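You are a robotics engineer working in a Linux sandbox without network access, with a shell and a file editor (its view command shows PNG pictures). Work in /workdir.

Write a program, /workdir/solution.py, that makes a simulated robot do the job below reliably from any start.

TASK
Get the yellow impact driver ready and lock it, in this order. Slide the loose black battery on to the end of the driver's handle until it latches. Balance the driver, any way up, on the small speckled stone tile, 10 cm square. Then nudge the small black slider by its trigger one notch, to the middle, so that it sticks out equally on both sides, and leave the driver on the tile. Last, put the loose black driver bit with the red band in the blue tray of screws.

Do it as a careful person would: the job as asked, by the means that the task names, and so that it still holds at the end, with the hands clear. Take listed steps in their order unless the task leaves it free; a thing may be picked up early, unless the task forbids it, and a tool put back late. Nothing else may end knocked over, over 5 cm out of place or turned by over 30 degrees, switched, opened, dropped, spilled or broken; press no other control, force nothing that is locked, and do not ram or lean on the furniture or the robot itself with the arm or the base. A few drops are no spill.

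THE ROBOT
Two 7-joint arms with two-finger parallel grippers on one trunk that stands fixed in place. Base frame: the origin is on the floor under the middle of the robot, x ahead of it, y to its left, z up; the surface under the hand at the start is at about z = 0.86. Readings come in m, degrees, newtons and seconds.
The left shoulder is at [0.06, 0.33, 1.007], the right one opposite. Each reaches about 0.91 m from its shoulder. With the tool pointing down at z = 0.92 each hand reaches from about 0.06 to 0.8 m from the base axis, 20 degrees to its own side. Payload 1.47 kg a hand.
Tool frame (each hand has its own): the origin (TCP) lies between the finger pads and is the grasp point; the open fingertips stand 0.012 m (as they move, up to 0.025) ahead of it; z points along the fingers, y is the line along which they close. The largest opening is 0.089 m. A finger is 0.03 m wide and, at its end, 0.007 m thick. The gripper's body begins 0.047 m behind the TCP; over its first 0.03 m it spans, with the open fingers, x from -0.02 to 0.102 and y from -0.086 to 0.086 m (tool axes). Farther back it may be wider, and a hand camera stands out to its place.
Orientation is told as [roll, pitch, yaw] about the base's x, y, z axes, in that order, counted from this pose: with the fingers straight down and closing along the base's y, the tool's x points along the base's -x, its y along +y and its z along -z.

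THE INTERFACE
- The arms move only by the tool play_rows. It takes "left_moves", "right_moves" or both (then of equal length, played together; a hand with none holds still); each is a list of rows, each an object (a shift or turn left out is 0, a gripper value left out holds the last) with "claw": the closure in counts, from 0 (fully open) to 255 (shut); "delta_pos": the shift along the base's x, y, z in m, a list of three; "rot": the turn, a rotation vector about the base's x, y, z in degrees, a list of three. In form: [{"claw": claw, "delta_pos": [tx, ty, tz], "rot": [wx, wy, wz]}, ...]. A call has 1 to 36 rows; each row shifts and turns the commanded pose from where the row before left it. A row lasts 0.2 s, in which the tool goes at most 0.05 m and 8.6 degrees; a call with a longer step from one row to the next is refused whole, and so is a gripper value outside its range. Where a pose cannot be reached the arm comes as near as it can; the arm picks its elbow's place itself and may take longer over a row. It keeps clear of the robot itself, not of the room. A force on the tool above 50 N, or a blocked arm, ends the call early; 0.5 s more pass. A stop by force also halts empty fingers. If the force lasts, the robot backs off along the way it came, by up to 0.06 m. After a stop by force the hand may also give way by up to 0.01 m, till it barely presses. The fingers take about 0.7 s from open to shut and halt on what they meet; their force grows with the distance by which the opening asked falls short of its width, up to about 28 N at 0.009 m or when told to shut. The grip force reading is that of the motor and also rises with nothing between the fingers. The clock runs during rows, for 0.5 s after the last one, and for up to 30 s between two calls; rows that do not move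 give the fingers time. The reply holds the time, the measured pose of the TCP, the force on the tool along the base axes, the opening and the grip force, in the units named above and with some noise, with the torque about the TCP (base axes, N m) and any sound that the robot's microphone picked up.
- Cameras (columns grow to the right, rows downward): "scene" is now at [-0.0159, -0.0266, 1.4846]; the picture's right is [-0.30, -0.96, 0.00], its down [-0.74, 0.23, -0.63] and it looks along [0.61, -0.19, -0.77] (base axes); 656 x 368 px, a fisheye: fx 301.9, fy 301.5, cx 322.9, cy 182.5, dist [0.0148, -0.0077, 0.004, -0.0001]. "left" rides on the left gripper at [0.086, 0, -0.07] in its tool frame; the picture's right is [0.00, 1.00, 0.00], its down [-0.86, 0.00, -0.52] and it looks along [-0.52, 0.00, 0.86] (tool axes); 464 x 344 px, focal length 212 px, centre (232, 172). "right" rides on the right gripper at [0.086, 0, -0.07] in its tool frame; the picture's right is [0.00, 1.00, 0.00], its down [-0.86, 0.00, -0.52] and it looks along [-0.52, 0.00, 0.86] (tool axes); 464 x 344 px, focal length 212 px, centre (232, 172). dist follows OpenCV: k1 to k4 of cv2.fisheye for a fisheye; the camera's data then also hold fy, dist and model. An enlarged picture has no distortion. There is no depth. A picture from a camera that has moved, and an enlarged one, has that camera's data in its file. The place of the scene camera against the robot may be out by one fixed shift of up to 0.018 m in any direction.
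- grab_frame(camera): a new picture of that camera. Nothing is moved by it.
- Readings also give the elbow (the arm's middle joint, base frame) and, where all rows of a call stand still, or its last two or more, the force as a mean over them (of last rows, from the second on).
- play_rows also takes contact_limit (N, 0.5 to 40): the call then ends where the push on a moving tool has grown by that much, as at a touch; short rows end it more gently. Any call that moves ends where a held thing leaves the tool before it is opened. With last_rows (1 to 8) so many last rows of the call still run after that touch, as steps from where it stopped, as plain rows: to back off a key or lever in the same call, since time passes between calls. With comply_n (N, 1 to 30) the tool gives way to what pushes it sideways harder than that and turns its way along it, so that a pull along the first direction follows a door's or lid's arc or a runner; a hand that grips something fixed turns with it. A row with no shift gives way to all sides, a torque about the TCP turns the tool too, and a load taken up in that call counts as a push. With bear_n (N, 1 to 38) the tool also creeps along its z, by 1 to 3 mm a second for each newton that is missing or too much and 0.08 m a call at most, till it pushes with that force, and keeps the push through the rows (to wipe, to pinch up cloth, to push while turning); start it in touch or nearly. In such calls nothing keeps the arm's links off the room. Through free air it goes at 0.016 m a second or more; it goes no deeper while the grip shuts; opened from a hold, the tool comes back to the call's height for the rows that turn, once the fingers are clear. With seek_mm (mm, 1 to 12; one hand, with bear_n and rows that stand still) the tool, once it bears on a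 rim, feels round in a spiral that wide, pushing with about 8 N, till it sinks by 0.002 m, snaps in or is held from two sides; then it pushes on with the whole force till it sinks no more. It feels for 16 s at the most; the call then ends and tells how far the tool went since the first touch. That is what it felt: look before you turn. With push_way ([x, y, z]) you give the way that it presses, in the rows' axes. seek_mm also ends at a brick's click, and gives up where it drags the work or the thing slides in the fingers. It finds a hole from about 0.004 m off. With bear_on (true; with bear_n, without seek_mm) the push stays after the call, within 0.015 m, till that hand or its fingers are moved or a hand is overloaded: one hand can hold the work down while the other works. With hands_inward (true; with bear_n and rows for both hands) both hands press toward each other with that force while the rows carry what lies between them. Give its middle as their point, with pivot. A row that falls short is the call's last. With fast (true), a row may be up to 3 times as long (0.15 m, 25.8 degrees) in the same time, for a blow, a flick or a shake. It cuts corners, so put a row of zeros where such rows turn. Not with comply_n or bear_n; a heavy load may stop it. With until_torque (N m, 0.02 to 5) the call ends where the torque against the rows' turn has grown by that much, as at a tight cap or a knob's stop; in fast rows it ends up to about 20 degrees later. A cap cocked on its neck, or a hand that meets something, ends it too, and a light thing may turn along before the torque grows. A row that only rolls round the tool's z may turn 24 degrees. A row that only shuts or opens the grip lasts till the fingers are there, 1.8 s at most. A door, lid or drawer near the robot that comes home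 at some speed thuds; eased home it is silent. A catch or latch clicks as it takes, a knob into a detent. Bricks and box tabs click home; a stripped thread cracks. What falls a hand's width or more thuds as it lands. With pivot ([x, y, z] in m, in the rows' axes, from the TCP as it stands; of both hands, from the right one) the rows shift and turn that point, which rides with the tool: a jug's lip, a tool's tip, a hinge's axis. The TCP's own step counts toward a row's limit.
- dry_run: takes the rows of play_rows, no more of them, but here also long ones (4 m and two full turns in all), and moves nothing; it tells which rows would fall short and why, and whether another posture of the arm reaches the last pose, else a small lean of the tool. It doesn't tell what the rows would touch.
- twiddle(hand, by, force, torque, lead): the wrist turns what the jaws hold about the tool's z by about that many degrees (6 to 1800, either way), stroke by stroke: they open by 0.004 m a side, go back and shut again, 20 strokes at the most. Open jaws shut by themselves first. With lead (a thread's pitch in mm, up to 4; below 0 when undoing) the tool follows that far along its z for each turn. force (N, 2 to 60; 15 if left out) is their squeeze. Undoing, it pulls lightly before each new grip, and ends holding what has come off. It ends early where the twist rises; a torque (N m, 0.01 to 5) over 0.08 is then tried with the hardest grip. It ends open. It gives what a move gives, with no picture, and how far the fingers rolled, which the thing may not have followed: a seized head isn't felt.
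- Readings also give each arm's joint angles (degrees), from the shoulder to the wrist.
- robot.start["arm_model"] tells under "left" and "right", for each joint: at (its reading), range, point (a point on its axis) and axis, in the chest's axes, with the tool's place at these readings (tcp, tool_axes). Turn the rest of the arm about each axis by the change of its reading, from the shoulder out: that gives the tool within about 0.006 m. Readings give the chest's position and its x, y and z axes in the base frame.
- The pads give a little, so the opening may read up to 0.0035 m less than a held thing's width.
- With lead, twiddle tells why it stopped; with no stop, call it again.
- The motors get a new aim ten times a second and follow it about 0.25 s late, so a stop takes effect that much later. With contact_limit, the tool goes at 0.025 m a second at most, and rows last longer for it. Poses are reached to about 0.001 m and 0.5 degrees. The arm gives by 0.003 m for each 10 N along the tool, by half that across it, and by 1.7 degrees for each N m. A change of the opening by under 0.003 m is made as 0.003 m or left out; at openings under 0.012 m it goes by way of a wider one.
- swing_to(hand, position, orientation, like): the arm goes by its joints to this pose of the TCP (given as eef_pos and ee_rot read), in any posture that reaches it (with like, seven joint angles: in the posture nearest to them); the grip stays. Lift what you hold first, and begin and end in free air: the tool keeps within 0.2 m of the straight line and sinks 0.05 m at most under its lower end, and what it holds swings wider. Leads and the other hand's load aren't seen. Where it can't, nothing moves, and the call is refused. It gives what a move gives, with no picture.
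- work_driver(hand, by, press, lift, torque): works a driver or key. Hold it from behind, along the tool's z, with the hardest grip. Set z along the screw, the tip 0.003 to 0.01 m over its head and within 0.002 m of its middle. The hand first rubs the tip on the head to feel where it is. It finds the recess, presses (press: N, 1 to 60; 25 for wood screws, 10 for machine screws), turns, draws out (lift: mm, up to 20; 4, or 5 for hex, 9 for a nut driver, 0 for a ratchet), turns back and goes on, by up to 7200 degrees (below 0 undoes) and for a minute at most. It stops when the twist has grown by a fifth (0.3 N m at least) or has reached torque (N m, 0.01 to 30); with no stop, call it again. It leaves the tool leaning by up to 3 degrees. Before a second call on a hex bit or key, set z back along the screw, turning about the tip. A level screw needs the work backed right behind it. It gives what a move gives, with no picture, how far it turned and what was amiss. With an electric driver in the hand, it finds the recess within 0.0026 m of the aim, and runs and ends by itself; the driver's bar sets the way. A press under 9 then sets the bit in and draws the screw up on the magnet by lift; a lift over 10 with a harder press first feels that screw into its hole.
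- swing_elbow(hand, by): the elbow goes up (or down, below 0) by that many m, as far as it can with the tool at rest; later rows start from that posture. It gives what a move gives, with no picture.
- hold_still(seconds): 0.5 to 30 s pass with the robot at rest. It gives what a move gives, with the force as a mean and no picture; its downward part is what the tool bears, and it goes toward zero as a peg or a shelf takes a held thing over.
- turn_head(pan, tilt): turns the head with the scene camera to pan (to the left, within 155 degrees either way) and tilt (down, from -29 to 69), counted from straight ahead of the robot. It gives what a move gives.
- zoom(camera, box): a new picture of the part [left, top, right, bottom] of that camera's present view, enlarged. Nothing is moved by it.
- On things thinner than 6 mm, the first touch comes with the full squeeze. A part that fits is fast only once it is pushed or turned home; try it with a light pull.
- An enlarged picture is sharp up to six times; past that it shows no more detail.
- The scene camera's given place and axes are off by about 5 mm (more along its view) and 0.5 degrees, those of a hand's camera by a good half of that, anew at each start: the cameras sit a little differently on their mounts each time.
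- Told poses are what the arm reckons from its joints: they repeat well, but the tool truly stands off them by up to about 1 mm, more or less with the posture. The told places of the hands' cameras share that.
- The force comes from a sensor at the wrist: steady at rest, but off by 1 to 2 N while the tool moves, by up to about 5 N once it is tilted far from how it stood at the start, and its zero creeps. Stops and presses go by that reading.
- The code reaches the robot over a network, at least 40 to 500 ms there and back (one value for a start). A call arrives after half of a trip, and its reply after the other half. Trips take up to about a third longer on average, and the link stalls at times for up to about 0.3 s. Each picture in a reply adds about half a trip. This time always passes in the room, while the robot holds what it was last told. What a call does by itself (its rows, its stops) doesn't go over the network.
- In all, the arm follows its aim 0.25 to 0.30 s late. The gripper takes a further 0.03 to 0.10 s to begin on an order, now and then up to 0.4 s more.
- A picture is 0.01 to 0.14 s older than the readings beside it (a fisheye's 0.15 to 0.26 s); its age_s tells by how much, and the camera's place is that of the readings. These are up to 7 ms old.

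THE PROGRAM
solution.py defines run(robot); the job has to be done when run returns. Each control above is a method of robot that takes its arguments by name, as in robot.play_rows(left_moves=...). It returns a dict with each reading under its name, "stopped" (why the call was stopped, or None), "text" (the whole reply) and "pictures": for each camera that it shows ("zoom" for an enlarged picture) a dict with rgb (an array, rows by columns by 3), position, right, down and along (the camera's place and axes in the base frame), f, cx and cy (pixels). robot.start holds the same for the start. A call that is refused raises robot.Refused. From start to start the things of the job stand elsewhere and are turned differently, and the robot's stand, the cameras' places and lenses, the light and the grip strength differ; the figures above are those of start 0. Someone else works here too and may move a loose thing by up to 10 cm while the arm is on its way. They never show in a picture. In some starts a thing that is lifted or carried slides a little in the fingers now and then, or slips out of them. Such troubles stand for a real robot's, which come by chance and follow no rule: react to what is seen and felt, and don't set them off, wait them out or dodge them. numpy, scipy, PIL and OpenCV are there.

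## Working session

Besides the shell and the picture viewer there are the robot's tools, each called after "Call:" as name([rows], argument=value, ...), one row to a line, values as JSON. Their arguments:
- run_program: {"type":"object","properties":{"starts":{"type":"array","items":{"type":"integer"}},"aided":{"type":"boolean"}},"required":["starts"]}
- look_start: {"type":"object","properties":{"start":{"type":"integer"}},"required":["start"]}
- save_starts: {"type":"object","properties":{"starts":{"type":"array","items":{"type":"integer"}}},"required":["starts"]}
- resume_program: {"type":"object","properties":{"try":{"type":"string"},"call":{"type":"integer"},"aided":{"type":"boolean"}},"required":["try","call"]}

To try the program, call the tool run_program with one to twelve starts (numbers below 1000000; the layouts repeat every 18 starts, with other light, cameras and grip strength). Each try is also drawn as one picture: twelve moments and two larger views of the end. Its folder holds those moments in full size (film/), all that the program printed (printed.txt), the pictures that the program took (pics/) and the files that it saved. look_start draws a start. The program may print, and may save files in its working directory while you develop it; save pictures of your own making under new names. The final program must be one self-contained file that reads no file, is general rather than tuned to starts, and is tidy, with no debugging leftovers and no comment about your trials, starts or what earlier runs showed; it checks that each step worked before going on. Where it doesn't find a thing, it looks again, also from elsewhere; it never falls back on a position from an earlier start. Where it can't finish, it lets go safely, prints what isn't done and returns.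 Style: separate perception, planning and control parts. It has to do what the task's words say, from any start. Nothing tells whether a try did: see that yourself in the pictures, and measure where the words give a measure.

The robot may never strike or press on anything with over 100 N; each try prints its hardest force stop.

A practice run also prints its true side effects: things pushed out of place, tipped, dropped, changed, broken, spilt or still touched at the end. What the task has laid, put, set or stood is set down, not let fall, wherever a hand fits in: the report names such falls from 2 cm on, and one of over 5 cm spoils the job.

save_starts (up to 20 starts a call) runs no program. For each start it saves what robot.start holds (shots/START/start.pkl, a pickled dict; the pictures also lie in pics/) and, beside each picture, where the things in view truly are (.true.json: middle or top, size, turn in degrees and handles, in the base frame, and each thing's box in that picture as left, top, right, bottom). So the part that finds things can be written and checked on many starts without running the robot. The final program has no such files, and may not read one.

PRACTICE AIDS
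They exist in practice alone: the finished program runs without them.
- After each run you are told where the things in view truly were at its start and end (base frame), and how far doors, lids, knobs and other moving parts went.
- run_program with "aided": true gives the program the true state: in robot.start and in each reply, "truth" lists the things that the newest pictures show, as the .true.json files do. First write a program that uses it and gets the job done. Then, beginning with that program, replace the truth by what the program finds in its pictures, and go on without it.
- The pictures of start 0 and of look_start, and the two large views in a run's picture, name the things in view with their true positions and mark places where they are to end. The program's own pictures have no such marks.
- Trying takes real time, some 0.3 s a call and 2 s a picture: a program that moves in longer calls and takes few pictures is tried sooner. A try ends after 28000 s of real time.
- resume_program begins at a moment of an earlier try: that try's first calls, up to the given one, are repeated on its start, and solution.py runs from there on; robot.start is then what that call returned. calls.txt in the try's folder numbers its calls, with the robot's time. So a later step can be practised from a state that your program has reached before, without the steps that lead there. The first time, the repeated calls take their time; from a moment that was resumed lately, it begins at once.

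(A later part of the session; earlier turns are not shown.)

```bash
cd /workdir; wc -l src/*; cat dev/build.sh; cat src/a_geometry.py
```

```text
  226 src/a_geometry.py
  393 src/c_perception.py
   72 src/c_stub.py
  348 src/d_planning.py
  160 src/e_control.py
  501 src/f_job.py
   54 src/z_dev.py
 1754 total
#!/bin/bash
cd /workdir/src
case $1 in
 aided) cat a_geometry.py c_stub.py d_planning.py e_control.py f_job.py z_dev.py;;
 dev) cat a_geometry.py c_perception.py d_planning.py e_control.py f_job.py z_dev.py;;
 final) cat a_geometry.py c_perception.py d_planning.py e_control.py f_job.py;;
esac > /workdir/solution.py
cd /workdir; python -c "import ast;ast.parse(open('solution.py').read())"; wc -l solution.py
"""Fit the impact driver's battery, stand the driver on the tile, lock it, and put the loose bit away.

The file has five parts: geometry and shapes, perception, planning, control, and the job itself.
Lengths are in metres, angles in degrees and forces in newtons.
"""
from collections import namedtuple
from contextlib import suppress
from itertools import islice, product

import cv2
import numpy as np
from scipy.optimize import minimize
from scipy.spatial.transform import Rotation

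# ======================================================================================================================
# Geometry and shapes
# ======================================================================================================================

TABLE_Z = 0.86
UP = np.array([0.0, 0.0, 1.0])
TOOL_AT_ZERO = np.diag([-1.0, 1.0, -1.0])


class Setback(Exception):
    """A step did not turn out as it should."""


def wrap(angle):
    return (angle + 180.0) % 360.0 - 180.0


def bearing(vector):
    return float(np.degrees(np.arctan2(vector[1], vector[0])))


def turn(axis, angle):
    """The matrix that turns by an angle about the x, y or z axis."""
    c, s = np.cos(np.radians(angle)), np.sin(np.radians(angle))
    return np.array({"x": [[1, 0, 0], [0, c, -s], [0, s, c]],
                     "y": [[c, 0, s], [0, 1, 0], [-s, 0, c]],
                     "z": [[c, -s, 0], [s, c, 0], [0, 0, 1]]}[axis], float)


def rotation_vector(matrix):
    return Rotation.from_matrix(matrix).as_rotvec(degrees=True)


class Pose:
    """A place and three axes. Called with points in its own frame, it gives them in the outer frame."""

    def __init__(self, p=(0, 0, 0), R=np.eye(3)):
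        self.p = np.array(p, float)
        self.R = np.array(R, float)

    def __call__(self, points):
        return self.p + np.asarray(points, float) @ self.R.T

    def __mul__(self, other):
        return Pose(self(other.p), self.R @ other.R)

    def inverse(self):
        return Pose(-self.p @ self.R, self.R.T)

    def moved(self, shift):
        return Pose(self.p + shift, self.R)

    def raised(self, height):
        return self.moved(height * UP)

    def at_height(self, z):
        return self.raised(z - self.p[2])

    def backed(self, distance):
        """Drawn back along its own z."""
        return self.moved(-distance * self.R[:, 2])

    @property
    def yaw(self):
        return bearing(self.R[:, 0])


def upright(x, y, z, yaw):
    return Pose((x, y, z), turn("z", yaw))


def tool_pose(point, heading, lean):
    """A hand that points down with its camera toward the heading, then leans its wrist that way."""
    return Pose(point, turn("z", heading) @ turn("y", lean) @ turn("x", 180))


def apart(a, b):
    return float(np.linalg.norm(a.p[:2] - b.p[:2]))


# A thing is a list of convex parts, each of one colour. Its frame lies at its underside, with x toward its front.
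# Its sign is the colour, height and radius of a patch that shows over its middle.
Part = namedtuple("Part", "colour corners")
Shape = namedtuple("Shape", "name sign parts")


def oblong(back, front, half_width, z, y=0.0):
    return [(x, y + side * half_width, z) for x in (back, front) for side in (-1, 1)]


def rounded(back, front, half_width, z, corner):
    return oblong(back + corner, front - corner, half_width, z) + oblong(back, front, half_width - corner, z)


def disc(x, radius, z, y=0.0):
    angles = np.linspace(0, 2 * np.pi, 16, endpoint=False)
    return [(x, y + radius * np.cos(a), z + radius * np.sin(a)) for a in angles]


def part(colour, *sections):
    return Part(colour, np.array([corner for section in sections for corner in section], float))


def block(colour, back, front, half_width, bottom, top, y=0.0):
    return part(colour, oblong(back, front, half_width, bottom, y), oblong(back, front, half_width, top, y))


def placed(parts, pose):
    return [Part(colour, pose(corners)) for colour, corners in parts]


# The driver stands on its head. Its frame lies under the middle of the seated battery, with x toward the nose.
HEAD_AXIS_Z = 0.031
FOOT_TOP_Z = 0.176
SLIDER_MIDDLE = np.array([0.001, 0.0, 0.058])
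SLIDER_HALF_LENGTH = 0.024
BATTERY_SEAT = Pose((0, 0, FOOT_TOP_Z))
BATTERY_WIDTH, BATTERY_WEIGHT, DRIVER_WEIGHT = 0.074, 4.0, 10.0
FOOT_WIDTH, HANDLE_DEPTH, BIT_THICKNESS = 0.059, 0.047, 0.0065
TILE_HEIGHT = 0.02
TILE_TOP_Z = TABLE_Z + TILE_HEIGHT
TRAY_FLOOR_Z = 0.004


def head_piece(colour, *rings):
    return part(colour, *(disc(x, radius, HEAD_AXIS_Z) for x, radius in rings))


def slider_ends(offset):
    """The slider's two ends, on the driver's right and left, when it stands that far to the left of the middle."""
    x, _, z = SLIDER_MIDDLE
    return [part("black", *([(x + dx, y, z + dz) for dx, dz in product((-half, half), (-0.003, 0.003))]
                            for y, half in ((side * 0.018, 0.0065), (end - side * 0.002, 0.0065), (end, 0.005))))
            for side in (-1, 1) for end in [offset + side * SLIDER_HALF_LENGTH]]


DRIVER = Shape("driver", ("yellow", FOOT_TOP_Z, 0.03), [
    head_piece("black", (-0.066, 0.020), (-0.062, 0.027), (-0.049, 0.0305)),
    head_piece("yellow", (-0.049, 0.0305), (0.011, 0.0305)),
    head_piece("black", (0.011, 0.0305), (0.027, 0.0305)),
    head_piece("yellow", (0.027, 0.0305), (0.042, 0.026)),
    head_piece("steel", (0.042, 0.025), (0.064, 0.012)),
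    head_piece("black", (0.064, 0.0095), (0.083, 0.0095)),
    head_piece("steel", (0.083, 0.003), (0.124, 0.002)),
    part("black", oblong(-0.025, 0.014, 0.008, 0.058), oblong(-0.017, 0.006, 0.016, 0.058),
         oblong(-0.036, 0.004, 0.008, 0.148), oblong(-0.026, -0.004, 0.016, 0.148), oblong(-0.03, 0.014, 0.008, 0.1)),
    *(part("yellow", oblong(-0.015, 0.004, 0.0005, 0.058, y), oblong(-0.024, -0.004, 0.0005, 0.148, y))
      for y in (-0.017, 0.017)),
    block("black", 0.013, 0.029, 0.008, 0.066, 0.093),
    *slider_ends(0.0),
    part("yellow", oblong(-0.040, 0.010, 0.022, 0.147), oblong(-0.049, 0.041, 0.028, 0.159),
         oblong(-0.053, 0.0475, 0.0285, 0.1705), oblong(-0.035, 0.033, 0.0285, FOOT_TOP_Z)),
    block("steel", -0.043, -0.021, 0.0005, 0.149, 0.171, y=-0.031),
])
BATTERY = Shape("battery", ("black", 0.04, 0.04), [
    part("black", *(rounded(-0.052, 0.052, 0.034, z, 0.003) for z in (0.0, 0.016))),
    part("black", *(rounded(inset - 0.056, 0.056 - inset, 0.037 - inset, z, 0.0055)
                    for inset, z in ((0.001, 0.016), (0.0, 0.041), (0.003, 0.046)))),
    block("yellow", -0.057, -0.056, 0.031, 0.022, 0.029),
    *(block("yellow", -0.05, 0.008, 0.0002, 0.022, 0.029, y) for y in (-0.0372, 0.0372)),
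    part("red", disc(0.052, 0.0085, 0.01), disc(0.0575, 0.0085, 0.01)),
])
FITTED = Shape("driver", ("black", FOOT_TOP_Z + 0.04, 0.04), DRIVER.parts + placed(BATTERY.parts, BATTERY_SEAT))
TILE = Shape("tile", ("stone", TILE_HEIGHT, 0.05), [block("stone", -0.05, 0.05, 0.05, 0.0, TILE_HEIGHT)])
BIT = Shape("bit", ("red", 0.004, 0.005), [
    part(colour, disc(back, radius, BIT_THICKNESS / 2), disc(front, radius, BIT_THICKNESS / 2))
    for colour, back, front, radius in (("glossy", -0.039, -0.007, 0.0028), ("red", -0.007, 0.007, 0.0032),
                                        ("glossy", 0.007, 0.039, 0.0028))
])
TRAY = Shape("tray", ("blue", 0.02, 0.065), [
    block("blue", -0.09, 0.09, 0.065, 0.0, TRAY_FLOOR_Z),
    *(block("blue", x - 0.002, x + 0.002, 0.065, 0.0, 0.035) for x in (-0.088, 0.088)),
    *(block("blue", -0.09, 0.09, 0.002, 0.0, 0.035, y) for y in (-0.063, 0.063)),
    *(block("marked", -0.048, 0.048, 0.0, 0.003, 0.032, y) for y in (-0.0655, 0.0655)),
])

FULL_OPENING = 0.089
FINGER_HALF_WIDTH = 0.015
# The outline of an open finger as its hand's camera sees it, in the tool's frame, with y counted from its pad.
FINGER_OUTLINE = np.array([(0.015, 0.009, -0.02), (0.0153, 0.0075, 0.0097), (0.0153, 0, 0.0097),
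                           (-0.0135, 0, 0.0097), (-0.0138, 0, -0.025)])


def finger_reach(opening):
    """How far the fingertips stand ahead of the TCP."""
    return 0.025 - 0.013 * (opening / FULL_OPENING) ** 3


def hand_balls(opening, load=()):
    """Balls (x, y, z, radius) in the tool's frame that cover the hand and the parts that it carries."""
    tip, half = finger_reach(opening), opening / 2
    balls = [(x, side * (half + 0.005), tip - back, 0.006)
             for side in (-1, 1) for x in (-0.01, 0, 0.01) for back in (0.006, 0.016, 0.027, 0.04)]
    balls += [(0, side * y, tip - back, 0.013)
              for side in (-1, 1) for y, back in ((half + 0.014, 0.05), (0.55 * half + 0.049, 0.075))]
    balls += [(0, side * y, z, radius) for side in (-1, 0, 1)
              for y, z, radius in ((0.03, -0.07, 0.028), (0.024, -0.1, 0.033), (0.018, -0.135, 0.038))]
    balls += [(0, 0, z, 0.045) for z in (-0.17, -0.21, -0.25)]
    balls += [(0.092, 0, -0.08, 0.02), (0.062, 0, -0.107, 0.012), (-0.04, 0, -0.1, 0.025)]
    balls += [(*corner, 0) for piece in load for corner in piece.corners]
    return np.array(balls)


def carried(balls, pose):
    return np.column_stack([pose(balls[:, :3]), balls[:, 3]])


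def hand_pose(readings, side):
    turned = Rotation.from_euler("xyz", readings[f"{side}_ee_rot"], degrees=True).as_matrix()
    return Pose(readings[f"{side}_eef_pos"], turned @ TOOL_AT_ZERO)
```

```bash
cd /workdir; cat src/d_planning.py
```

```text
# ======================================================================================================================
# Planning
# ======================================================================================================================

# Hand poses in the frames of the things.
BATTERY_GRIP = tool_pose((0, 0, 0.030), 0, 20)
TOP_GRIP = BATTERY_SEAT * BATTERY_GRIP
WATCH_GRIP = TOP_GRIP.moved((0.022, 0, 0))
HANDLE_GRIP = Pose((-0.0115, 0, 0.116), turn("y", -7)) * tool_pose((0, 0, 0), 90, 70)
HANDLE_APPROACH = HANDLE_GRIP.backed(0.09).raised(0.02)
FOOT_VIEW = TOP_GRIP.moved((-0.025, 0, 0.03))
SLIDE_RUN_UP = 0.035
HOVER = 0.075
CARRY_LIFT, BIT_LIFT = 0.042, 0.044
CRUISING_HEIGHTS = (0.98, 1.06, 1.15, 1.22)
BIT_OPENING, NUDGE_OPENING = 0.024, 0.012
HOME = {"left": tool_pose((0.33, 0.21, 1.22), 190, 0), "right": tool_pose((0.33, -0.25, 1.22), 170, 0)}
HOME_POSTURE = {"left": (42, -28, -11, 100, -5, 107, -139), "right": (68, -36, -27, 100, -17, 112, -131)}
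ASIDE = {"left": tool_pose((0.27, 0.48, 1.22), 200, 0), "right": tool_pose((0.27, -0.48, 1.22), 160, 0)}
LOOKOUTS = ((0, HOME),
            (20, {"left": tool_pose((0.3, 0.06, 1.2), 205, 0), "right": tool_pose((0.42, -0.3, 1.22), 200, 10)}),
            (-20, {"left": tool_pose((0.42, 0.3, 1.22), 160, 10), "right": tool_pose((0.3, -0.1, 1.2), 155, 0)}))
LONGEST_SPAN = 0.64
ELBOW_ROOM = 0.02


class Arm:
    """The kinematics of one arm."""

    def __init__(self, start, side):
        model = start["arm_model"][side]
        chest = Pose(start["chest position"], np.array(start["chest axes"]).T)
        self.readings = np.array(model["at"], float)
        self.limits = np.array(model["range"], float) + (4, -4)
        self.points = chest(model["point"])
        self.axes = np.array(model["axis"], float) @ chest.R.T
        self.axes /= np.linalg.norm(self.axes, axis=1, keepdims=True)
        self.tool = chest * Pose(model["tcp"], np.array(model["tool_axes"]).T)
        self.roll_sense = np.sign(self.axes[6] @ self.tool.R[:, 2])

    def forward(self, joints):
        """The tool's pose, and a point and the direction of each joint's axis."""
        turns = Rotation.from_rotvec(self.axes * (joints - self.readings)[:, None], degrees=True).as_matrix()
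        link, points, axes = Pose(), [], []
        for point, axis, R in zip(self.points, self.axes, turns):
            points.append(link(point))
            axes.append(link.R @ axis)
            link = link * Pose(point - R @ point, R)
        return link * self.tool, np.array(points), np.array(axes)

    def span(self, joints):
        """The distance from the shoulder to the wrist."""
        points = self.forward(joints)[1]
        return np.linalg.norm(points[4] - points[0])

    def solve(self, goal, joints, any_roll=False):
        """Joint angles near the given ones that reach the goal, or None. With any_roll the last may go round."""
        joints = np.array(joints, float)
        longest = max(LONGEST_SPAN, self.span(joints))
        for _ in range(40):
            tool, points, axes = self.forward(joints)
            error = np.r_[goal.p - tool.p, 0.3 * np.radians(rotation_vector(goal.R @ tool.R.T))]
            if np.linalg.norm(error) < 0.001:
                in_range = self.limits[6, 0] <= joints[6] <= self.limits[6, 1]
                return joints if in_range and np.linalg.norm(points[4] - points[0]) <= longest else None
            jacobian = np.vstack([np.cross(axes, tool.p - points).T, 0.3 * axes.T])
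            step = np.degrees(jacobian.T @ np.linalg.solve(jacobian @ jacobian.T + 2e-4 * np.eye(6), error))
            joints += step * min(1.0, 25 / np.abs(step).max())
            joints[:6] = np.clip(joints[:6], *self.limits[:6].T)
            if any_roll:
                joints[6] = wrap(joints[6])
        return None

    def follow(self, poses, joints):
        """The joint angles along a row of poses, or None where one is out of reach."""
        postures = []
        for pose in poses:
            joints = self.solve(pose, joints)
            if joints is None:
                return None
            postures.append(joints)
        return postures

    def posture(self, goal):
        """Joint angles with the elbow up that reach the goal, or None."""
        seed = self.readings.copy()
        seed[0] += wrap(bearing(goal.p - self.points[0]) - bearing(self.tool.p - self.points[0])) * self.axes[0, 2]
        spin = rotation_vector(self.forward(seed)[0].R.T @ goal.R)[2]
        seed[6] = wrap(seed[6] + spin * self.roll_sense)
        return self.solve(goal, seed, any_roll=True)

    def balls(self, joints):
        """Balls (x, y, z, radius) that cover the forearm and the wrist."""
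        tool, points, _ = self.forward(joints)
        line = np.vstack([np.linspace(points[3], points[4], 7), np.linspace(points[4], tool((0, 0, -0.247)), 3)])
        return np.column_stack([line, [0.065] * 6 + [0.05] * 4])


class Room:
    """What a hand has to keep clear of: things, each part taken as a box, and the balls of the other hand."""

    def __init__(self, things, other_hand=None):
        self.other_hand = other_hand
        self.things = [(pose.inverse(), np.array([piece.corners.min(0) for piece in shape.parts]),
                        np.array([piece.corners.max(0) for piece in shape.parts])) for shape, pose in things]

    def clearance(self, balls):
        least = 1.0
        if self.other_hand is not None:
            gaps = np.linalg.norm(balls[:, None, :3] - self.other_hand[:, :3], axis=2)
            least = (gaps - balls[:, 3:] - self.other_hand[:, 3]).min()
        for into_thing, low, high in self.things:
            points = into_thing(balls[:, :3])[:, None]
            outside = np.maximum(np.maximum(low - points, points - high), 0)
            least = min(least, (np.linalg.norm(outside, axis=2) - balls[:, 3:]).min())
        return least

    def leeway(self, arm, balls, poses):
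        """The least clearance of hand and arm at these poses; below zero where one is out of reach."""
        least = min(self.clearance(carried(balls, pose)) for pose in poses)
        first = arm.posture(poses[0]) if least > 0 else None
        postures = None if first is None else arm.follow(poses, first)
        if postures is None:
            return -1.0
        return min(least, *(self.clearance(arm.balls(joints)) - ELBOW_ROOM for joints in postures))


class Path:
    """Straight legs through points, along which the hand swivels about the vertical and changes its lean."""

    def __init__(self, start, goal, vias=(), long_way=False):
        self.start = start
        self.swivel = wrap(bearing(goal.R[:, 1]) - bearing(start.R[:, 1]))
        if long_way:
            self.swivel -= np.copysign(360.0, self.swivel)
        self.tilt = rotation_vector(turn("z", -self.swivel) @ goal.R @ start.R.T)
        self.points = np.array([start.p, *vias, goal.p])
        legs = np.diff(self.points, axis=0)
        self.lengths = np.linalg.norm(legs, axis=1)
        # The hand turns on the legs that go across, and keeps its bearing on those that go up or down.
        across = np.linalg.norm(legs[:, :2], axis=1) + 1e-6
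        self.shares = np.r_[0, np.cumsum(across) / across.sum()]

    def poses(self, step, twist, ease=False):
        """Poses along the path, at most so far apart; with ease each leg starts and ends slowly."""
        poses, angle = [], np.hypot(self.swivel, np.linalg.norm(self.tilt))
        for leg, length in enumerate(self.lengths):
            first, last = self.shares[leg:leg + 2]
            count = int(np.ceil((1.5 if ease else 1) * max(length / step, angle * (last - first) / twist, 0.01)))
            for s in np.arange(1, count + 1) / count:
                s = s * s * (3 - 2 * s) if ease else s
                share = first + s * (last - first)
                tilt = Rotation.from_rotvec(share * self.tilt, degrees=True).as_matrix()
                poses.append(Pose(self.points[leg] + s * (self.points[leg + 1] - self.points[leg]),
                                  turn("z", share * self.swivel) @ tilt @ self.start.R))
        return poses


def detours(start, goal, heights):
    """Lists of points to go by, the shortest and lowest first: up to some height, across, and down."""
    options = [(0.0, [])]
    low, high = sorted((start[2], goal[2]))
    corners = [[]] + [[xy] for xy in product(np.arange(0.2, 0.63, 0.07), np.arange(-0.35, 0.43, 0.07))]
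    for z, corner in product([high] + [z for z in heights if z > low + 0.01], corners):
        points = [np.r_[start[:2], max(z, start[2])], *(np.r_[xy, z] for xy in corner),
                  np.r_[goal[:2], max(z, goal[2])]]
        length = np.linalg.norm(np.diff([start, *points, goal], axis=0), axis=1).sum()
        vias = [point for point in points if min(np.linalg.norm(point - end) for end in (start, goal)) > 0.002]
        options.append((length + 0.05 * len(corner) + 0.5 * max(z - high, 0), vias))
    return [vias for _, vias in sorted(options, key=lambda option: option[0])]


def routes(arm, joints, start, goal, balls, room, keep_low):
    """Paths to the goal that keep clear of the room, the best first; at last a few whose reach is in doubt."""
    tightest = min(room.clearance(carried(balls, pose)) for pose in (start, goal))
    doubtful = []
    choices = list(product([()] * keep_low + [CRUISING_HEIGHTS], (0.03, 0.012))) + [(CRUISING_HEIGHTS, 0.004)]
    for (heights, margin), long_way in product(choices, (False, True)):
        margin = min(margin, tightest - 0.003)
        paths = (Path(start, goal, vias, long_way) for vias in detours(start.p, goal.p, heights))
        clear = (path for path in paths
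                 if room.clearance(np.vstack([carried(balls, pose) for pose in path.poses(0.02, 10)])) >= margin)
        for rank, path in enumerate(islice(clear, 25)):
            postures = arm.follow(path.poses(0.02, 10), joints)
            if postures is None:
                doubtful += [path] * (rank < 3)
            elif room.clearance(np.vstack([arm.balls(posture) for posture in postures])) > min(margin, 0.01):
                yield path
    yield from doubtful


def fitting_leeway(arms, driver, battery, others):
    """The least clearance that the hands have for fitting the battery to a driver that stands here."""
    if abs(wrap(driver.yaw - 180)) > 30 or not (0.34 < driver.p[0] < 0.5 and -0.18 < driver.p[1] < 0.02):
        return -1.0
    hand, grip = hand_balls(FULL_OPENING), battery * BATTERY_GRIP
    holding = carried(hand_balls(HANDLE_DEPTH), driver * HANDLE_GRIP)
    to_handle = [driver * HANDLE_APPROACH, driver * HANDLE_GRIP.backed(0.04), driver * HANDLE_GRIP]
    to_battery = [grip.raised(height) for height in (HOVER, 0.04, 0.02, 0)]
    to_foot = [driver * FOOT_VIEW, driver * TOP_GRIP.moved((-0.015, 0, 0))]
    return min(Room([(BATTERY, battery), *others]).leeway(arms["right"], hand, to_handle),
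               Room([(DRIVER, driver)], holding).leeway(arms["left"], hand, to_battery),
               Room([]).leeway(arms["left"], hand, to_foot))


def fitting_site(arms, battery, others, is_bare):
    """A free place on the table where the driver can stand for fitting, or None."""
    corners = np.vstack([piece.corners for piece in DRIVER.parts])
    body = np.column_stack([corners, np.zeros(len(corners))])
    ground = np.array([(x, y, 0) for x in np.arange(-0.07, 0.125, 0.01) for y in np.arange(-0.035, 0.04, 0.01)]
                      + [(x, y, 0) for x in np.arange(-0.03, 0.02, 0.01) for y in np.arange(0.04, 0.13, 0.01)])
    room, rated = Room([(BATTERY, battery), *others]), []
    for x, y, yaw in product(np.arange(0.37, 0.48, 0.02), np.arange(-0.16, 0.01, 0.02), (180, 165, 195)):
        site = upright(x, y, TABLE_Z, yaw)
        rating = (min(room.clearance(carried(body, site)), 0.03) + 0.2 * is_bare(site(ground)).mean()
                  - 0.05 * np.hypot(x - 0.43, y + 0.09) - 0.0002 * abs(yaw - 180))
        rated.append((rating, site))
    best = None
    for rating, site in sorted(rated, key=lambda item: -item[0])[:40]:
        leeway = min(fitting_leeway(arms, site, battery, others), room.clearance(carried(body, site)))
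        if leeway > 0.006 and (best is None or rating + min(leeway, 0.02) > best[0]):
            best = (rating + min(leeway, 0.02), site)


def foot_grip(arms, driver, site, room):
    """A hand and its grip on the driver's foot, in the driver's frame, to carry it to the site."""
    hand = hand_balls(FULL_OPENING)
    for lean, side, heading in product((0, -15, 15, -30, 30), ("right", "left"), (180, 0)):
        grip = tool_pose((-0.002, 0, 0.172), heading, lean)
        ends = [[(place * grip).raised(height) for height in (HOVER, 0)] for place in (driver, site)]
        if all(room.leeway(arms[side], hand, poses) > 0.01 for poses in ends):
            rolls = [arms[side].posture(poses[0])[6] for poses in ends]
            if abs(rolls[0] - rolls[1]) < 200:
                return side, grip
    raise Setback("no hand can move the driver")


def slider_touch(side, stand_off):
    """A hand's pose, in the driver's frame, with one fingertip's upper edge that far from the slider's middle."""
    pose = tool_pose(SLIDER_MIDDLE + (0, side * stand_off, -0.0005), 90 * side, 50)
    return pose * Pose((FINGER_HALF_WIDTH, -NUDGE_OPENING / 2 - 0.0035, -finger_reach(NUDGE_OPENING)))


def bit_grips():
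    """Grips on the bit, in its frame, with the fingertips' lowest corner on the table, and what each costs."""
    grips = []
    for lean, roll, along, heading in product((0, 15, -15, 30, -30), (0, 9, -9), (0, 0.024, -0.024), (0, 180)):
        corner = Pose((-np.sign(lean) * 0.008, 0, -finger_reach(0)))
        grip = Pose((along, 0, 0), turn("x", roll)) * tool_pose((0, 0, 0), heading, lean) * corner
        grips.append((0.0003 * abs(lean) + 0.0015 * abs(roll) + 0.4 * abs(along),
                      grip.raised(0.007 * abs(np.sin(np.radians(lean))))))
    return sorted(grips, key=lambda item: item[0])


def bit_balls(bit):
    return carried(np.array([(x, 0, 0.003, 0.003) for x in np.linspace(-0.037, 0.037, 9)]), bit)


def depth_in_tray(bit, tray):
    """How far all of the bit lies within the tray's outline; below zero if it does not."""
    return ((0.09, 0.065) - np.abs(tray.inverse()(bit_balls(bit)[:, :3])[:, :2])).min()


def bit_places(is_free):
    """Places for the bit in the tray's frame with their ratings, those that are clear of the screws first."""
    ground = np.array([(x, y, 0) for x in np.arange(-0.042, 0.043, 0.006) for y in np.arange(-0.016, 0.017, 0.004)])
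    places = []
    for x, y in product(np.arange(-0.03, 0.031, 0.015), np.arange(-0.036, 0.037, 0.006)):
        place = Pose((x, y, TRAY_FLOOR_Z))
        places.append((is_free(place(ground)).mean() - 0.5 * abs(x) - 1.0 * abs(y), place))
    return sorted(places, key=lambda item: -item[0])


def bit_place(arm, grip, tray, places, room):
    """The first of the places that this grip can serve, with its rating; None if there is none."""
    hand = hand_balls(0.016)
    for rating, place in places:
        for pose in (tray * place, tray * place * upright(0, 0, 0, 180)):
            if room.leeway(arm, hand, [(pose * grip).raised(height) for height in (BIT_LIFT, 0.012)]) > 0.006:
                return rating, pose
    return None


def crossing_cost(side, point):
    """A hand that reaches far across to the other side brings its arm close to the trunk."""
    across = max(0.0, point[1] if side == "right" else -point[1])
    return 0.05 * across + 0.2 * max(0.0, across - 0.16)


def bit_plan(arms, bit, tray, places, room, tried=()):
    """The best way to move the bit, as (rating, hand, grip, place), or None; ways like those tried count less."""
    hand, best = hand_balls(BIT_OPENING), None
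    for (cost, grip), side in product(bit_grips(), ("left", "right")):
        bonus = 0.03 - cost - crossing_cost(side, bit.p)
        bonus -= sum(0.01 + 0.01 * np.allclose(grip.R, old.R) for old_side, old in tried if old_side == side)
        if best is not None and best[0] >= 0.02 + bonus + 0.02 * places[0][0]:
            continue
        leeway = room.leeway(arms[side], hand, [(bit * grip).raised(height) for height in (HOVER, 0.04, 0)])
        found = bit_place(arms[side], grip, tray, places, room) if leeway > 0.003 else None
        if found is not None:
            rating = 2 * min(leeway, 0.01) + bonus + 0.02 * found[0]
            if best is None or rating > best[0]:
                best = (rating, side, grip, found[1])
    return best


def hand_over_bit(arms, bit, room, shifts):
    """The hand and grip on the bit that leave most room when they are shifted by each of these."""
    options = []
    for (cost, grip), side in product(bit_grips(), ("left", "right")):
        leeway = room.leeway(arms[side], hand_balls(0), [(bit * grip).moved(shift) for shift in shifts])
        if leeway > 0:
            options.append((min(leeway, 0.01) - cost - crossing_cost(side, bit.p), side, grip))
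    if not options:
        raise Setback("no hand can get at the bit")
    return max(options, key=lambda option: option[0])[1:]


def open_side(bit, room):
    """The direction across the bit in which there is more room."""
    return max((bit.R[:, 1], -bit.R[:, 1]), key=lambda way: room.clearance(bit_balls(bit.moved(0.03 * way))))


def stand_on_tile(arms, tile, side, tray, bit):
    """The driver's pose on the tile that turns that side to the right hand and leaves most room for the bit."""
    places = bit_places(lambda points: np.ones(len(points)))
    around, best = Room([(TRAY, tray)]), None
    for yaw in (-30, -15, -45, 0, -60, 15):
        driver = upright(*tile.p[:2], TILE_TOP_Z, yaw + 180 * (side > 0))
        driver = driver.moved(driver.R @ (-0.008, 0, 0))
        pushing = [driver * slider_touch(side, 0.07).raised(0.03), driver * slider_touch(side, 0.02)]
        holding = [(driver * WATCH_GRIP).raised(0.05), driver * WATCH_GRIP, driver * TOP_GRIP]
        leeway = min(around.leeway(arms["right"], hand_balls(NUDGE_OPENING), pushing),
                     around.leeway(arms["left"], hand_balls(FULL_OPENING), holding))
        if leeway < 0:
            continue
        plan = bit and bit_plan(arms, bit, tray, places, Room([(FITTED, driver), (TILE, tile), (TRAY, tray)]))
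        rating = min(leeway, 0.02) + (plan[0] if plan else 0) - 0.0001 * abs(yaw + 30)
        if best is None or rating > best[0]:
            best = (rating, driver)
        if rating > 0.08:
            break
    if best is None:
        raise Setback("the tile is out of reach")
    return best[1]
```

```bash
cd /workdir; cat src/f_job.py
```

```text
# ======================================================================================================================
# The job
# ======================================================================================================================

SEAT_DOUBT, SLIDE_STEP = 0.006, 0.002
SLIDER_TOLERANCE = 0.0008
MOST_SETBACKS = 10


class Job:
    def __init__(self, robot):
        readings = dict(robot.start)
        self.robot = robot
        self.left, self.right = Hand(robot, "left", readings), Hand(robot, "right", readings)
        self.hands = {"left": self.left, "right": self.right}
        self.arms = {side: hand.arm for side, hand in self.hands.items()}
        self.eyes = Eyes(robot, readings)
        self.at = {}
        self.carried_name = None
        self.slider_side = None
        self.bit_tries = []
        self.latched = self.balanced = self.locked = self.stowed = False

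    # ------------------------------------------------------------------------------------------------ what is where

    @property
    def driver_shape(self):
        return FITTED if self.latched else DRIVER

    def things(self, *without):
        shapes = (self.driver_shape, BATTERY, TILE, TRAY, BIT)
        return [(shape, self.at[shape.name]) for shape in shapes if shape.name in self.at and shape.name not in without]

    def other(self, hand):
        return self.right if hand is self.left else self.left

    def room(self, hand, *without):
        other = self.other(hand)
        return Room(self.things("bit", *without), carried(hand_balls(other.opening), other.pose))

    def send(self, hand, goal):
        if np.linalg.norm(hand.pose.p - goal.p) > 0.01:
            hand.travel(goal, self.room(hand))
        if goal is HOME[hand.side]:
            hand.swing_home()

    def send_both(self, goals):
        """The higher hand goes first; if it finds no way, it tries again after the other."""
        lower, higher = sorted(self.hands.values(), key=lambda hand: hand.pose.p[2])
        with suppress(Setback):
            self.send(higher, goals[higher.side])
        for hand in (lower, higher):
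            self.send(hand, goals[hand.side])

    def find_things(self, found):
        """Adds what the views show. A tile that the driver stands on is mostly hidden, and keeps its place."""
        if self.latched and "driver" not in found:
            driver = self.eyes.find(FITTED, TILE_TOP_Z, self.at["driver"], near=self.at["tile"])
            if driver is not None:
                found.update(driver=driver, tile=self.at["tile"])
        for shape in (self.driver_shape, BATTERY, TILE, TRAY, BIT):
            if shape.name not in found and not (shape is BATTERY and self.latched):
                pose = self.eyes.find(shape, TABLE_Z, self.at.get(shape.name))
                if pose is not None:
                    found[shape.name] = pose

    def survey(self, *needed):
        """Takes both hands out of the way and finds the things, at need from elsewhere."""
        found = {}
        for pan, poses in LOOKOUTS:
            self.send_both(poses)
            known = [(shape, found[shape.name]) for shape, _ in self.things() if shape.name in found]
            self.eyes.look_around(pan, known)
            self.find_things(found)
            self.at.update(found)
            missing = [name for name in ("driver", "tile", "tray", *needed) if name not in found]
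            if not missing:
                self.at = found
                self.balanced = self.balanced and found["driver"].p[2] > TABLE_Z + TILE_HEIGHT / 2
                depth = depth_in_tray(found["bit"], found["tray"]) if "bit" in found else 0
                self.stowed = depth > 0 if abs(depth) > 0.015 else self.stowed
                return
        raise Setback(f"the {missing[0]} cannot be found")

    def approach(self, hand, shape, *stages, freedom=ON_TABLE):
        """Brings the hand to poses in the thing's frame, one after the other, and looks again at each."""
        hand.travel(self.at[shape.name] * stages[0], self.room(hand))
        others = [] if shape.name == "driver" else self.things(shape.name)
        for stage in stages:
            expected = self.at[shape.name]
            hand.move(expected * stage)
            seen = self.eyes.look(hand.side, shape, expected, others, freedom)
            if seen is None or apart(seen, expected) > 0.03:
                raise Setback(f"the {shape.name} is not where it was")
            self.at[shape.name] = seen
        hand.move(seen * stages[-1])
        return seen

    def find_again(self, hand, shape, others):
        """Finds the thing under a hand that carries something, or wherever it has gone; tells how far that is."""
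        expected = self.at[shape.name]
        seen = self.eyes.look(hand.side, shape, expected, others)
        if seen is None:
            self.eyes.look_around(others=others)
            seen = self.eyes.find(shape)
        if seen is None:
            raise Setback(f"the {shape.name} is not where it was")
        self.at[shape.name] = seen
        return apart(seen, expected)

    # ------------------------------------------------------------------------------------------ taking and setting down

    def take(self, hand, shape, grip, width):
        """Goes straight to the grip and shuts the hand on the thing."""
        goal = self.at[shape.name] * grip
        hand.move(goal, touch=5)
        hand.tare()
        hand.grip(width)
        hand.load = placed(shape.parts, grip.inverse())
        hand.way_back = [goal.raised(CARRY_LIFT), goal]
        self.carried_name = shape.name

    def lift(self, hand, height, weight):
        hand.move(hand.pose.raised(height))
        if abs(hand.force()[2] + weight) > 0.3 * weight + 1:
            raise Setback(f"the {hand.side} hand does not bear the weight it should")

    def held_pose(self, hand, shape, grip):
        """The grip as it is now, for the thing may have slid in the fingers."""
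        seen = self.eyes.look_in_hand(hand.side, shape, hand.pose * grip.inverse())
        if seen is not None:
            grip = seen.inverse() * hand.pose
            hand.load = placed(shape.parts, grip.inverse())
        return grip

    def set_down(self, hand, goal):
        """Lowers what the hand holds until it rests, and lets go."""
        if not hand.lower_to_touch(hand.pose.p[2] - goal.p[2] + 0.008):
            raise Setback("nothing lies under what is to be set down")
        hand.unload()
        hand.release()

    def put_back(self, hand):
        """Sets what the hand carries down where it was taken, or failing that straight below."""
        first, *between, goal = hand.way_back
        if apart(hand.pose, goal) > 0.01:
            with suppress(Setback):
                hand.move(hand.pose.raised(0.012), touch=8)
                hand.travel(first, self.room(hand, self.carried_name))
                for pose in between:
                    hand.move(pose, touch=6)
        if hand.holds:
            self.set_down(hand, goal.raised(-TILE_HEIGHT))

    def let_go(self):
        """Puts back what the hands carry, opens them and draws them back."""
        for hand in (self.left, self.right):
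            if hand.load and hand.holds:
                self.put_back(hand)
            if hand.holds:
                hand.release()
            hand.load = []
            if Room(self.things()).clearance(carried(hand_balls(hand.opening), hand.pose)) < 0.025:
                hand.move(hand.pose.backed(0.06).raised(0.01))

    # ------------------------------------------------------------------------------------------------- the battery

    def move_driver(self):
        """Carries the driver by its foot to where both hands can work on it."""
        others = self.things("driver", "battery")
        site = fitting_site(self.arms, self.at["battery"], others, self.eyes.bare_table())
        if site is None:
            raise Setback("there is no room to fit the battery")
        side, grip = foot_grip(self.arms, self.at["driver"], site, Room(self.things("driver", "bit")))
        hand = self.hands[side]
        hand.set_opening(FULL_OPENING)
        self.approach(hand, DRIVER, grip.raised(HOVER), grip.raised(0.035))
        self.take(hand, DRIVER, grip, FOOT_WIDTH)
        self.lift(hand, CARRY_LIFT, DRIVER_WEIGHT)
        hand.travel((site * grip).raised(CARRY_LIFT), self.room(hand, "driver"))
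        self.set_down(hand, site * grip)
        self.at["driver"] = site
        hand.move(hand.pose.raised(0.05))

    def hold_handle(self):
        self.right.set_opening(FULL_OPENING)
        driver = self.approach(self.right, DRIVER, HANDLE_APPROACH, HANDLE_GRIP.backed(0.06), freedom=(ALONG, ACROSS))
        if fitting_leeway(self.arms, driver, self.at["battery"], self.things("driver", "battery", "bit")) < 0:
            raise Setback("the driver no longer stands where the battery can be fitted")
        self.right.move(driver * HANDLE_GRIP, touch=4)
        self.right.grip(HANDLE_DEPTH)

    def fetch_battery(self):
        self.left.set_opening(FULL_OPENING)
        battery = self.approach(self.left, BATTERY, BATTERY_GRIP.raised(HOVER), BATTERY_GRIP.raised(0.045))
        self.take(self.left, BATTERY, BATTERY_GRIP, BATTERY_WIDTH)
        self.lift(self.left, 0.025, BATTERY_WEIGHT)
        away = (battery.p - self.at["driver"].p) * (1, 1, 0)
        aside = self.left.pose.moved(0.04 * away / np.linalg.norm(away)).raised(0.02)
        self.left.way_back = [aside, self.left.pose, battery * BATTERY_GRIP]
        self.left.move(aside)
        self.left.travel(self.at["driver"] * FOOT_VIEW, self.room(self.left, "battery"))

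    def rest_battery(self, forward, sideways):
        """Lowers the battery on to the foot; gives how much higher than usual the hand then stands."""
        goal = self.at["driver"] * TOP_GRIP.moved((forward, sideways, 0))
        self.left.move(goal.at_height(self.left.pose.p[2]))
        if not self.left.lower_to_touch(self.left.pose.p[2] - goal.p[2] + 0.008):
            raise Setback("the battery did not come to rest on the foot")
        return self.left.pose.p[2] - goal.p[2]

    def renew_grip(self):
        """Lets the foot bear the battery and takes it again, level and deep in the fingers."""
        hand, load = self.left, self.left.load
        hand.move(hand.pose.raised(0.008))
        self.rest_battery(0.018, 0)
        hand.unload()
        hand.release(BATTERY_WIDTH + 0.007)
        hand.move(self.at["driver"] * TOP_GRIP.moved((0.018, 0, 0)))
        hand.grip(BATTERY_WIDTH)
        hand.load = load
        hand.move(hand.pose.raised(0.008))

    def sight_foot(self):
        """Finds the driver's foot from above, after setting the driver straight if it leans in the right hand."""
        self.left.move(self.at["driver"] * FOOT_VIEW, touch=8)
        for _ in range(3):
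            seen = self.eyes.look_at_foot(self.at["driver"])
            if seen is None:
                raise Setback("the driver's foot cannot be seen")
            self.at["driver"] = upright(*seen((0, 0, FOOT_TOP_Z))[:2], TABLE_Z, seen.yaw)
            if abs(seen.R[2, 1]) < np.sin(np.radians(2)):
                return
            self.at["driver"] = upright(*seen.p[:2], TABLE_Z, seen.yaw)
            self.right.move(self.at["driver"] * seen.inverse() * self.right.pose, touch=10)

    def slide_battery(self, sideways, press):
        """Rests the battery on the front of the foot, slides it to the rear and presses it home as it gets there."""
        hand, rear = self.left, -self.at["driver"].R[:, 0]
        if self.rest_battery(SLIDE_RUN_UP, sideways) > 0.003:
            self.renew_grip()
            self.rest_battery(SLIDE_RUN_UP, sideways)
        hand.heard_snap = False
        hand.shift((SLIDE_RUN_UP - SEAT_DOUBT) * rear)
        for _ in np.arange(-SEAT_DOUBT, SEAT_DOUBT + 0.001, SLIDE_STEP):
            hand.bear(press - BATTERY_WEIGHT)
            hand.bear(-2)
            if hand.heard_snap:
                break
            hand.shift(SLIDE_STEP * rear)
            if hand.force() @ -rear > 6:
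                break

    def battery_holds(self):
        """Tries the latch with a light pull upward."""
        hand, seat_z = self.left, self.left.pose.p[2]
        while hand.pose.p[2] < seat_z + 0.005:
            hand.shift(0.0012 * UP)
            if hand.force()[2] < -BATTERY_WEIGHT - 3:
                hand.unload()
                return True
        return False

    def fit_battery(self):
        if "battery" not in self.at:
            self.survey("battery")
        others = self.things("driver", "battery", "bit")
        if fitting_leeway(self.arms, self.at["driver"], self.at["battery"], others) < 0.004:
            self.move_driver()
            self.survey("battery")
            return
        self.hold_handle()
        self.fetch_battery()
        for sideways, press in ((0, 17), (0, 25), (0.003, 22), (-0.003, 22)):
            self.sight_foot()
            try:
                self.slide_battery(sideways, press)
            except Setback:
                if not self.left.holds:
                    raise
            if self.battery_holds():
                break
            self.left.move(self.left.pose.raised(0.015), touch=8)
        else:
            raise Setback("the battery does not latch")
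        self.latched = True
        del self.at["battery"]
        self.left.release()
        self.left.move(self.at["driver"] * WATCH_GRIP)
        self.slider_side = self.eyes.slider_side(self.at["driver"])
        self.take(self.left, FITTED, TOP_GRIP, BATTERY_WIDTH)
        self.right.release()
        self.right.move(self.at["driver"] * HANDLE_APPROACH)
        self.right.move(self.right.pose.backed(0.03).raised(0.08))
        print("The battery is latched.")

    # ---------------------------------------------------------------------------------------------------- the tile

    def balance_driver(self):
        hand = self.left
        if not hand.load:
            hand.set_opening(FULL_OPENING)
            self.approach(hand, FITTED, WATCH_GRIP.moved((0.03, 0, 0.055)), TOP_GRIP.raised(0.045))
            self.take(hand, FITTED, TOP_GRIP, BATTERY_WIDTH)
        stand = stand_on_tile(self.arms, self.at["tile"], self.slider_side, self.at["tray"], self.at.get("bit"))
        self.lift(hand, TABLE_Z + CARRY_LIFT - self.at["driver"].p[2], DRIVER_WEIGHT + BATTERY_WEIGHT)
        grip = self.held_pose(hand, FITTED, TOP_GRIP)
        for _ in range(4):
            hand.travel(stand.at_height(TABLE_Z + CARRY_LIFT) * grip, self.room(hand, "driver"))
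            if self.find_again(hand, TILE, [(FITTED, hand.pose * grip.inverse())]) < 0.008:
                break
            stand = stand_on_tile(self.arms, self.at["tile"], self.slider_side, self.at["tray"], self.at.get("bit"))
        grip = self.held_pose(hand, FITTED, grip)
        hand.move(stand.raised(0.014) * grip)
        self.set_down(hand, stand * grip)
        self.at["driver"] = stand
        hand.move(stand * WATCH_GRIP)
        hand.rest(2)
        seen = self.eyes.look("left", FITTED, stand)
        if seen is None or apart(seen, self.at["tile"]) > 0.025:
            raise Setback("the driver does not stand on the tile")
        self.at["driver"] = seen
        self.balanced = True
        print("The driver stands on the tile.")

    # -------------------------------------------------------------------------------------------------- the slider

    def steady_driver(self):
        hand = self.left
        if np.linalg.norm(hand.pose.p - (self.at["driver"] * WATCH_GRIP).p) > 0.015:
            hand.set_opening(FULL_OPENING)
            self.approach(hand, FITTED, WATCH_GRIP.moved((0.03, 0, 0.055)), WATCH_GRIP.raised(0.045))
        hand.move(self.at["driver"] * WATCH_GRIP, touch=4)
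        hand.grip(BATTERY_WIDTH)

    def nudge_slider(self, offset):
        """Pushes the end that sticks out more, in small steps, while the left camera watches the other end."""
        hand, driver, side = self.right, self.at["driver"], np.sign(offset)
        clear, deepest = driver * slider_touch(side, 0.07).raised(0.03), driver * slider_touch(side, 0.018)
        hand.set_opening(NUDGE_OPENING)
        hand.travel(clear, self.room(hand))
        hand.move(driver * slider_touch(side, 0.05))
        hand.move(driver * slider_touch(side, SLIDER_HALF_LENGTH + abs(offset) + 0.004), touch=4)
        hand.tare()
        inward, rolled = -side * driver.R[:, 1], 0
        while (deepest.p - hand.pose.p) @ inward > 0:
            left_to_go = side * (self.eyes.slider_offset(driver, sides=(-side,)) or 0)
            if left_to_go < 0.00025 or hand.force() @ -inward > 25:
                break
            # The arm moves in jerks of about a millimetre; rolling the wrist swings the fingertip in more finely.
            if left_to_go < min(0.0014, abs(offset) - 0.0003) and rolled < 20:
                angle = np.clip(4000 * left_to_go, 1.5, 4)
                hand.roll(angle)
                rolled += angle
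            else:
                hand.shift((0.001 if left_to_go > 0.0025 else 0.0005) * inward)
        hand.move(hand.pose.moved(-0.025 * inward))
        hand.move(clear)

    def centre_slider(self):
        self.send(self.right, HOME["right"])
        self.steady_driver()
        for _ in range(4):
            offset = self.eyes.slider_offset(self.at["driver"])
            if offset is None:
                raise Setback("the slider cannot be seen")
            if abs(offset) < SLIDER_TOLERANCE:
                break
            if np.sign(offset) != self.slider_side:
                self.slider_side, self.balanced = np.sign(offset), False
                raise Setback("the slider sticks out on the far side")
            self.nudge_slider(offset)
        else:
            raise Setback("the slider does not come to the middle")
        self.left.release()
        self.left.move(self.left.pose.backed(0.055))
        self.locked = True
        print(f"The slider is {1000 * abs(offset):.1f} mm from the middle.")
        self.survey()

    # ----------------------------------------------------------------------------------------------------- the bit

    def reach_for_bit(self, hand, grip):
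        """Brings the parted fingers over the bit; gives the hand's pose for that grip."""
        idle = self.other(hand)
        self.send(idle, ASIDE[idle.side])
        hand.set_opening(BIT_OPENING)
        return self.approach(hand, BIT, grip.raised(HOVER), grip.raised(BIT_LIFT)) * grip

    def inspect_bit(self):
        """Sees from close by how the bit lies to the things next to it."""
        side, grip = hand_over_bit(self.arms, self.at["bit"], Room(self.things("bit")), (HOVER * UP, BIT_LIFT * UP))
        self.reach_for_bit(self.hands[side], grip)
        if depth_in_tray(self.at["bit"], self.at["tray"]) > -0.08:
            self.find_again(self.hands[side], TRAY, self.things("bit", "tray"))
            self.stowed = depth_in_tray(self.at["bit"], self.at["tray"]) > 0.002

    def sweep_bit(self):
        """Reaches over the bit with shut fingers, as far as its neighbour allows, and sweeps it into the open."""
        room = Room(self.things("bit"))
        outward = open_side(self.at["bit"], room)
        beside = 0.014 * outward + 0.01 * UP
        side, grip = hand_over_bit(self.arms, self.at["bit"], room, (HOVER * UP, beside, 0.025 * outward))
        hand = self.hands[side]
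        goal = self.reach_for_bit(hand, grip).moved(beside)
        hand.set_opening(0)
        hand.move(goal.at_height(hand.pose.p[2]))
        hand.move(goal, touch=4)
        hand.shift(-0.026 * outward, step=0.002, touch=3)
        hand.lower_to_touch(0.015)
        hand.shift(0.001 * UP)
        hand.shift(0.03 * outward, step=0.003, touch=5)
        hand.move(hand.pose.raised(HOVER))

    def pick_bit(self, hand, grip):
        """Feels for the table with the fingertips, so that the bit lies as deep between them as it can."""
        self.bit_tries.append((hand.side, grip))
        goal = self.reach_for_bit(hand, grip)
        hand.move(goal.raised(0.01), touch=4)
        hand.tare()
        if not hand.lower_to_touch(0.018):
            raise Setback("the fingers did not find the table")
        hand.shift(-0.0005 * UP)
        hand.grip(BIT_THICKNESS, slack=0.004)
        hand.load = placed(BIT.parts, grip.inverse())
        hand.way_back, self.carried_name = [hand.pose.raised(BIT_LIFT), hand.pose], BIT.name
        hand.move(hand.pose.raised(BIT_LIFT))

    def lay_bit(self, hand, grip, place, places):
        """Carries the bit just over the tray's rim and lays it on the floor."""
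        height = hand.pose.p[2]
        for _ in range(3):
            hand.travel((place * grip).at_height(height), self.room(hand, "tray"))
            moved = self.find_again(hand, TRAY, self.things("bit", "tray"))
            served = bit_place(hand.arm, grip, self.at["tray"], places, Room(self.things("bit")))
            if served is None:
                raise Setback("the hand cannot get into the tray")
            place, planned = served[1], place
            if moved < 0.015 and np.allclose(planned.R, place.R, atol=0.2):
                break
        hand.move((place * grip).at_height(height))
        hand.move((place * grip).raised(0.02), touch=4)
        if not hand.lower_to_touch(0.028):
            raise Setback("the fingers did not find the tray's floor")
        # Fingers that part while they touch the floor would drag the tray.
        hand.shift(0.001 * UP)
        hand.release(0.016)
        hand.move(hand.pose.raised(HOVER))
        hand.set_opening(2 * BIT_OPENING)
        seen = self.eyes.look(hand.side, BIT, place)
        self.at["bit"] = seen or place
        self.stowed = seen is not None and depth_in_tray(seen, self.at["tray"]) > 0.002

    def stow_bit(self):
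        if "bit" not in self.at:
            self.survey("bit")
            return
        places = bit_places(self.eyes.free_floor(self.at["tray"]))
        if Room(self.things("bit")).clearance(bit_balls(self.at["bit"])) < 0.03:
            self.inspect_bit()
        if not self.stowed:
            room = Room(self.things("bit"))
            plan = bit_plan(self.arms, self.at["bit"], self.at["tray"], places, room, self.bit_tries)
            if plan is None:
                self.sweep_bit()
            else:
                _, side, grip, place = plan
                self.pick_bit(self.hands[side], grip)
                self.lay_bit(self.hands[side], grip, place, places)
        self.survey()
        if self.stowed:
            print("The bit lies in the tray.")

    # ------------------------------------------------------------------------------------------------ the whole job

    def open_steps(self):
        steps = ((self.latched, self.fit_battery, "fitting the battery"),
                 (self.balanced, self.balance_driver, "balancing the driver on the tile"),
                 (self.locked, self.centre_slider, "centring the slider"),
                 (self.stowed, self.stow_bit, "putting the bit in the tray"))
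        return [(step, name) for done, step, name in steps if not done]

    def run(self):
        for _ in range(MOST_SETBACKS):
            try:
                self.let_go()
                self.survey()
                for _ in range(8):
                    if not self.open_steps():
                        print("The job is done.")
                        return
                    self.open_steps()[0][0]()
            except (Setback, self.robot.Refused) as trouble:
                print(f"Setback: {trouble}.")
        with suppress(Setback, self.robot.Refused):
            self.let_go()
        print("Not done:", "; ".join(name for _, name in self.open_steps()))


def run(robot):
    Job(robot).run()
```

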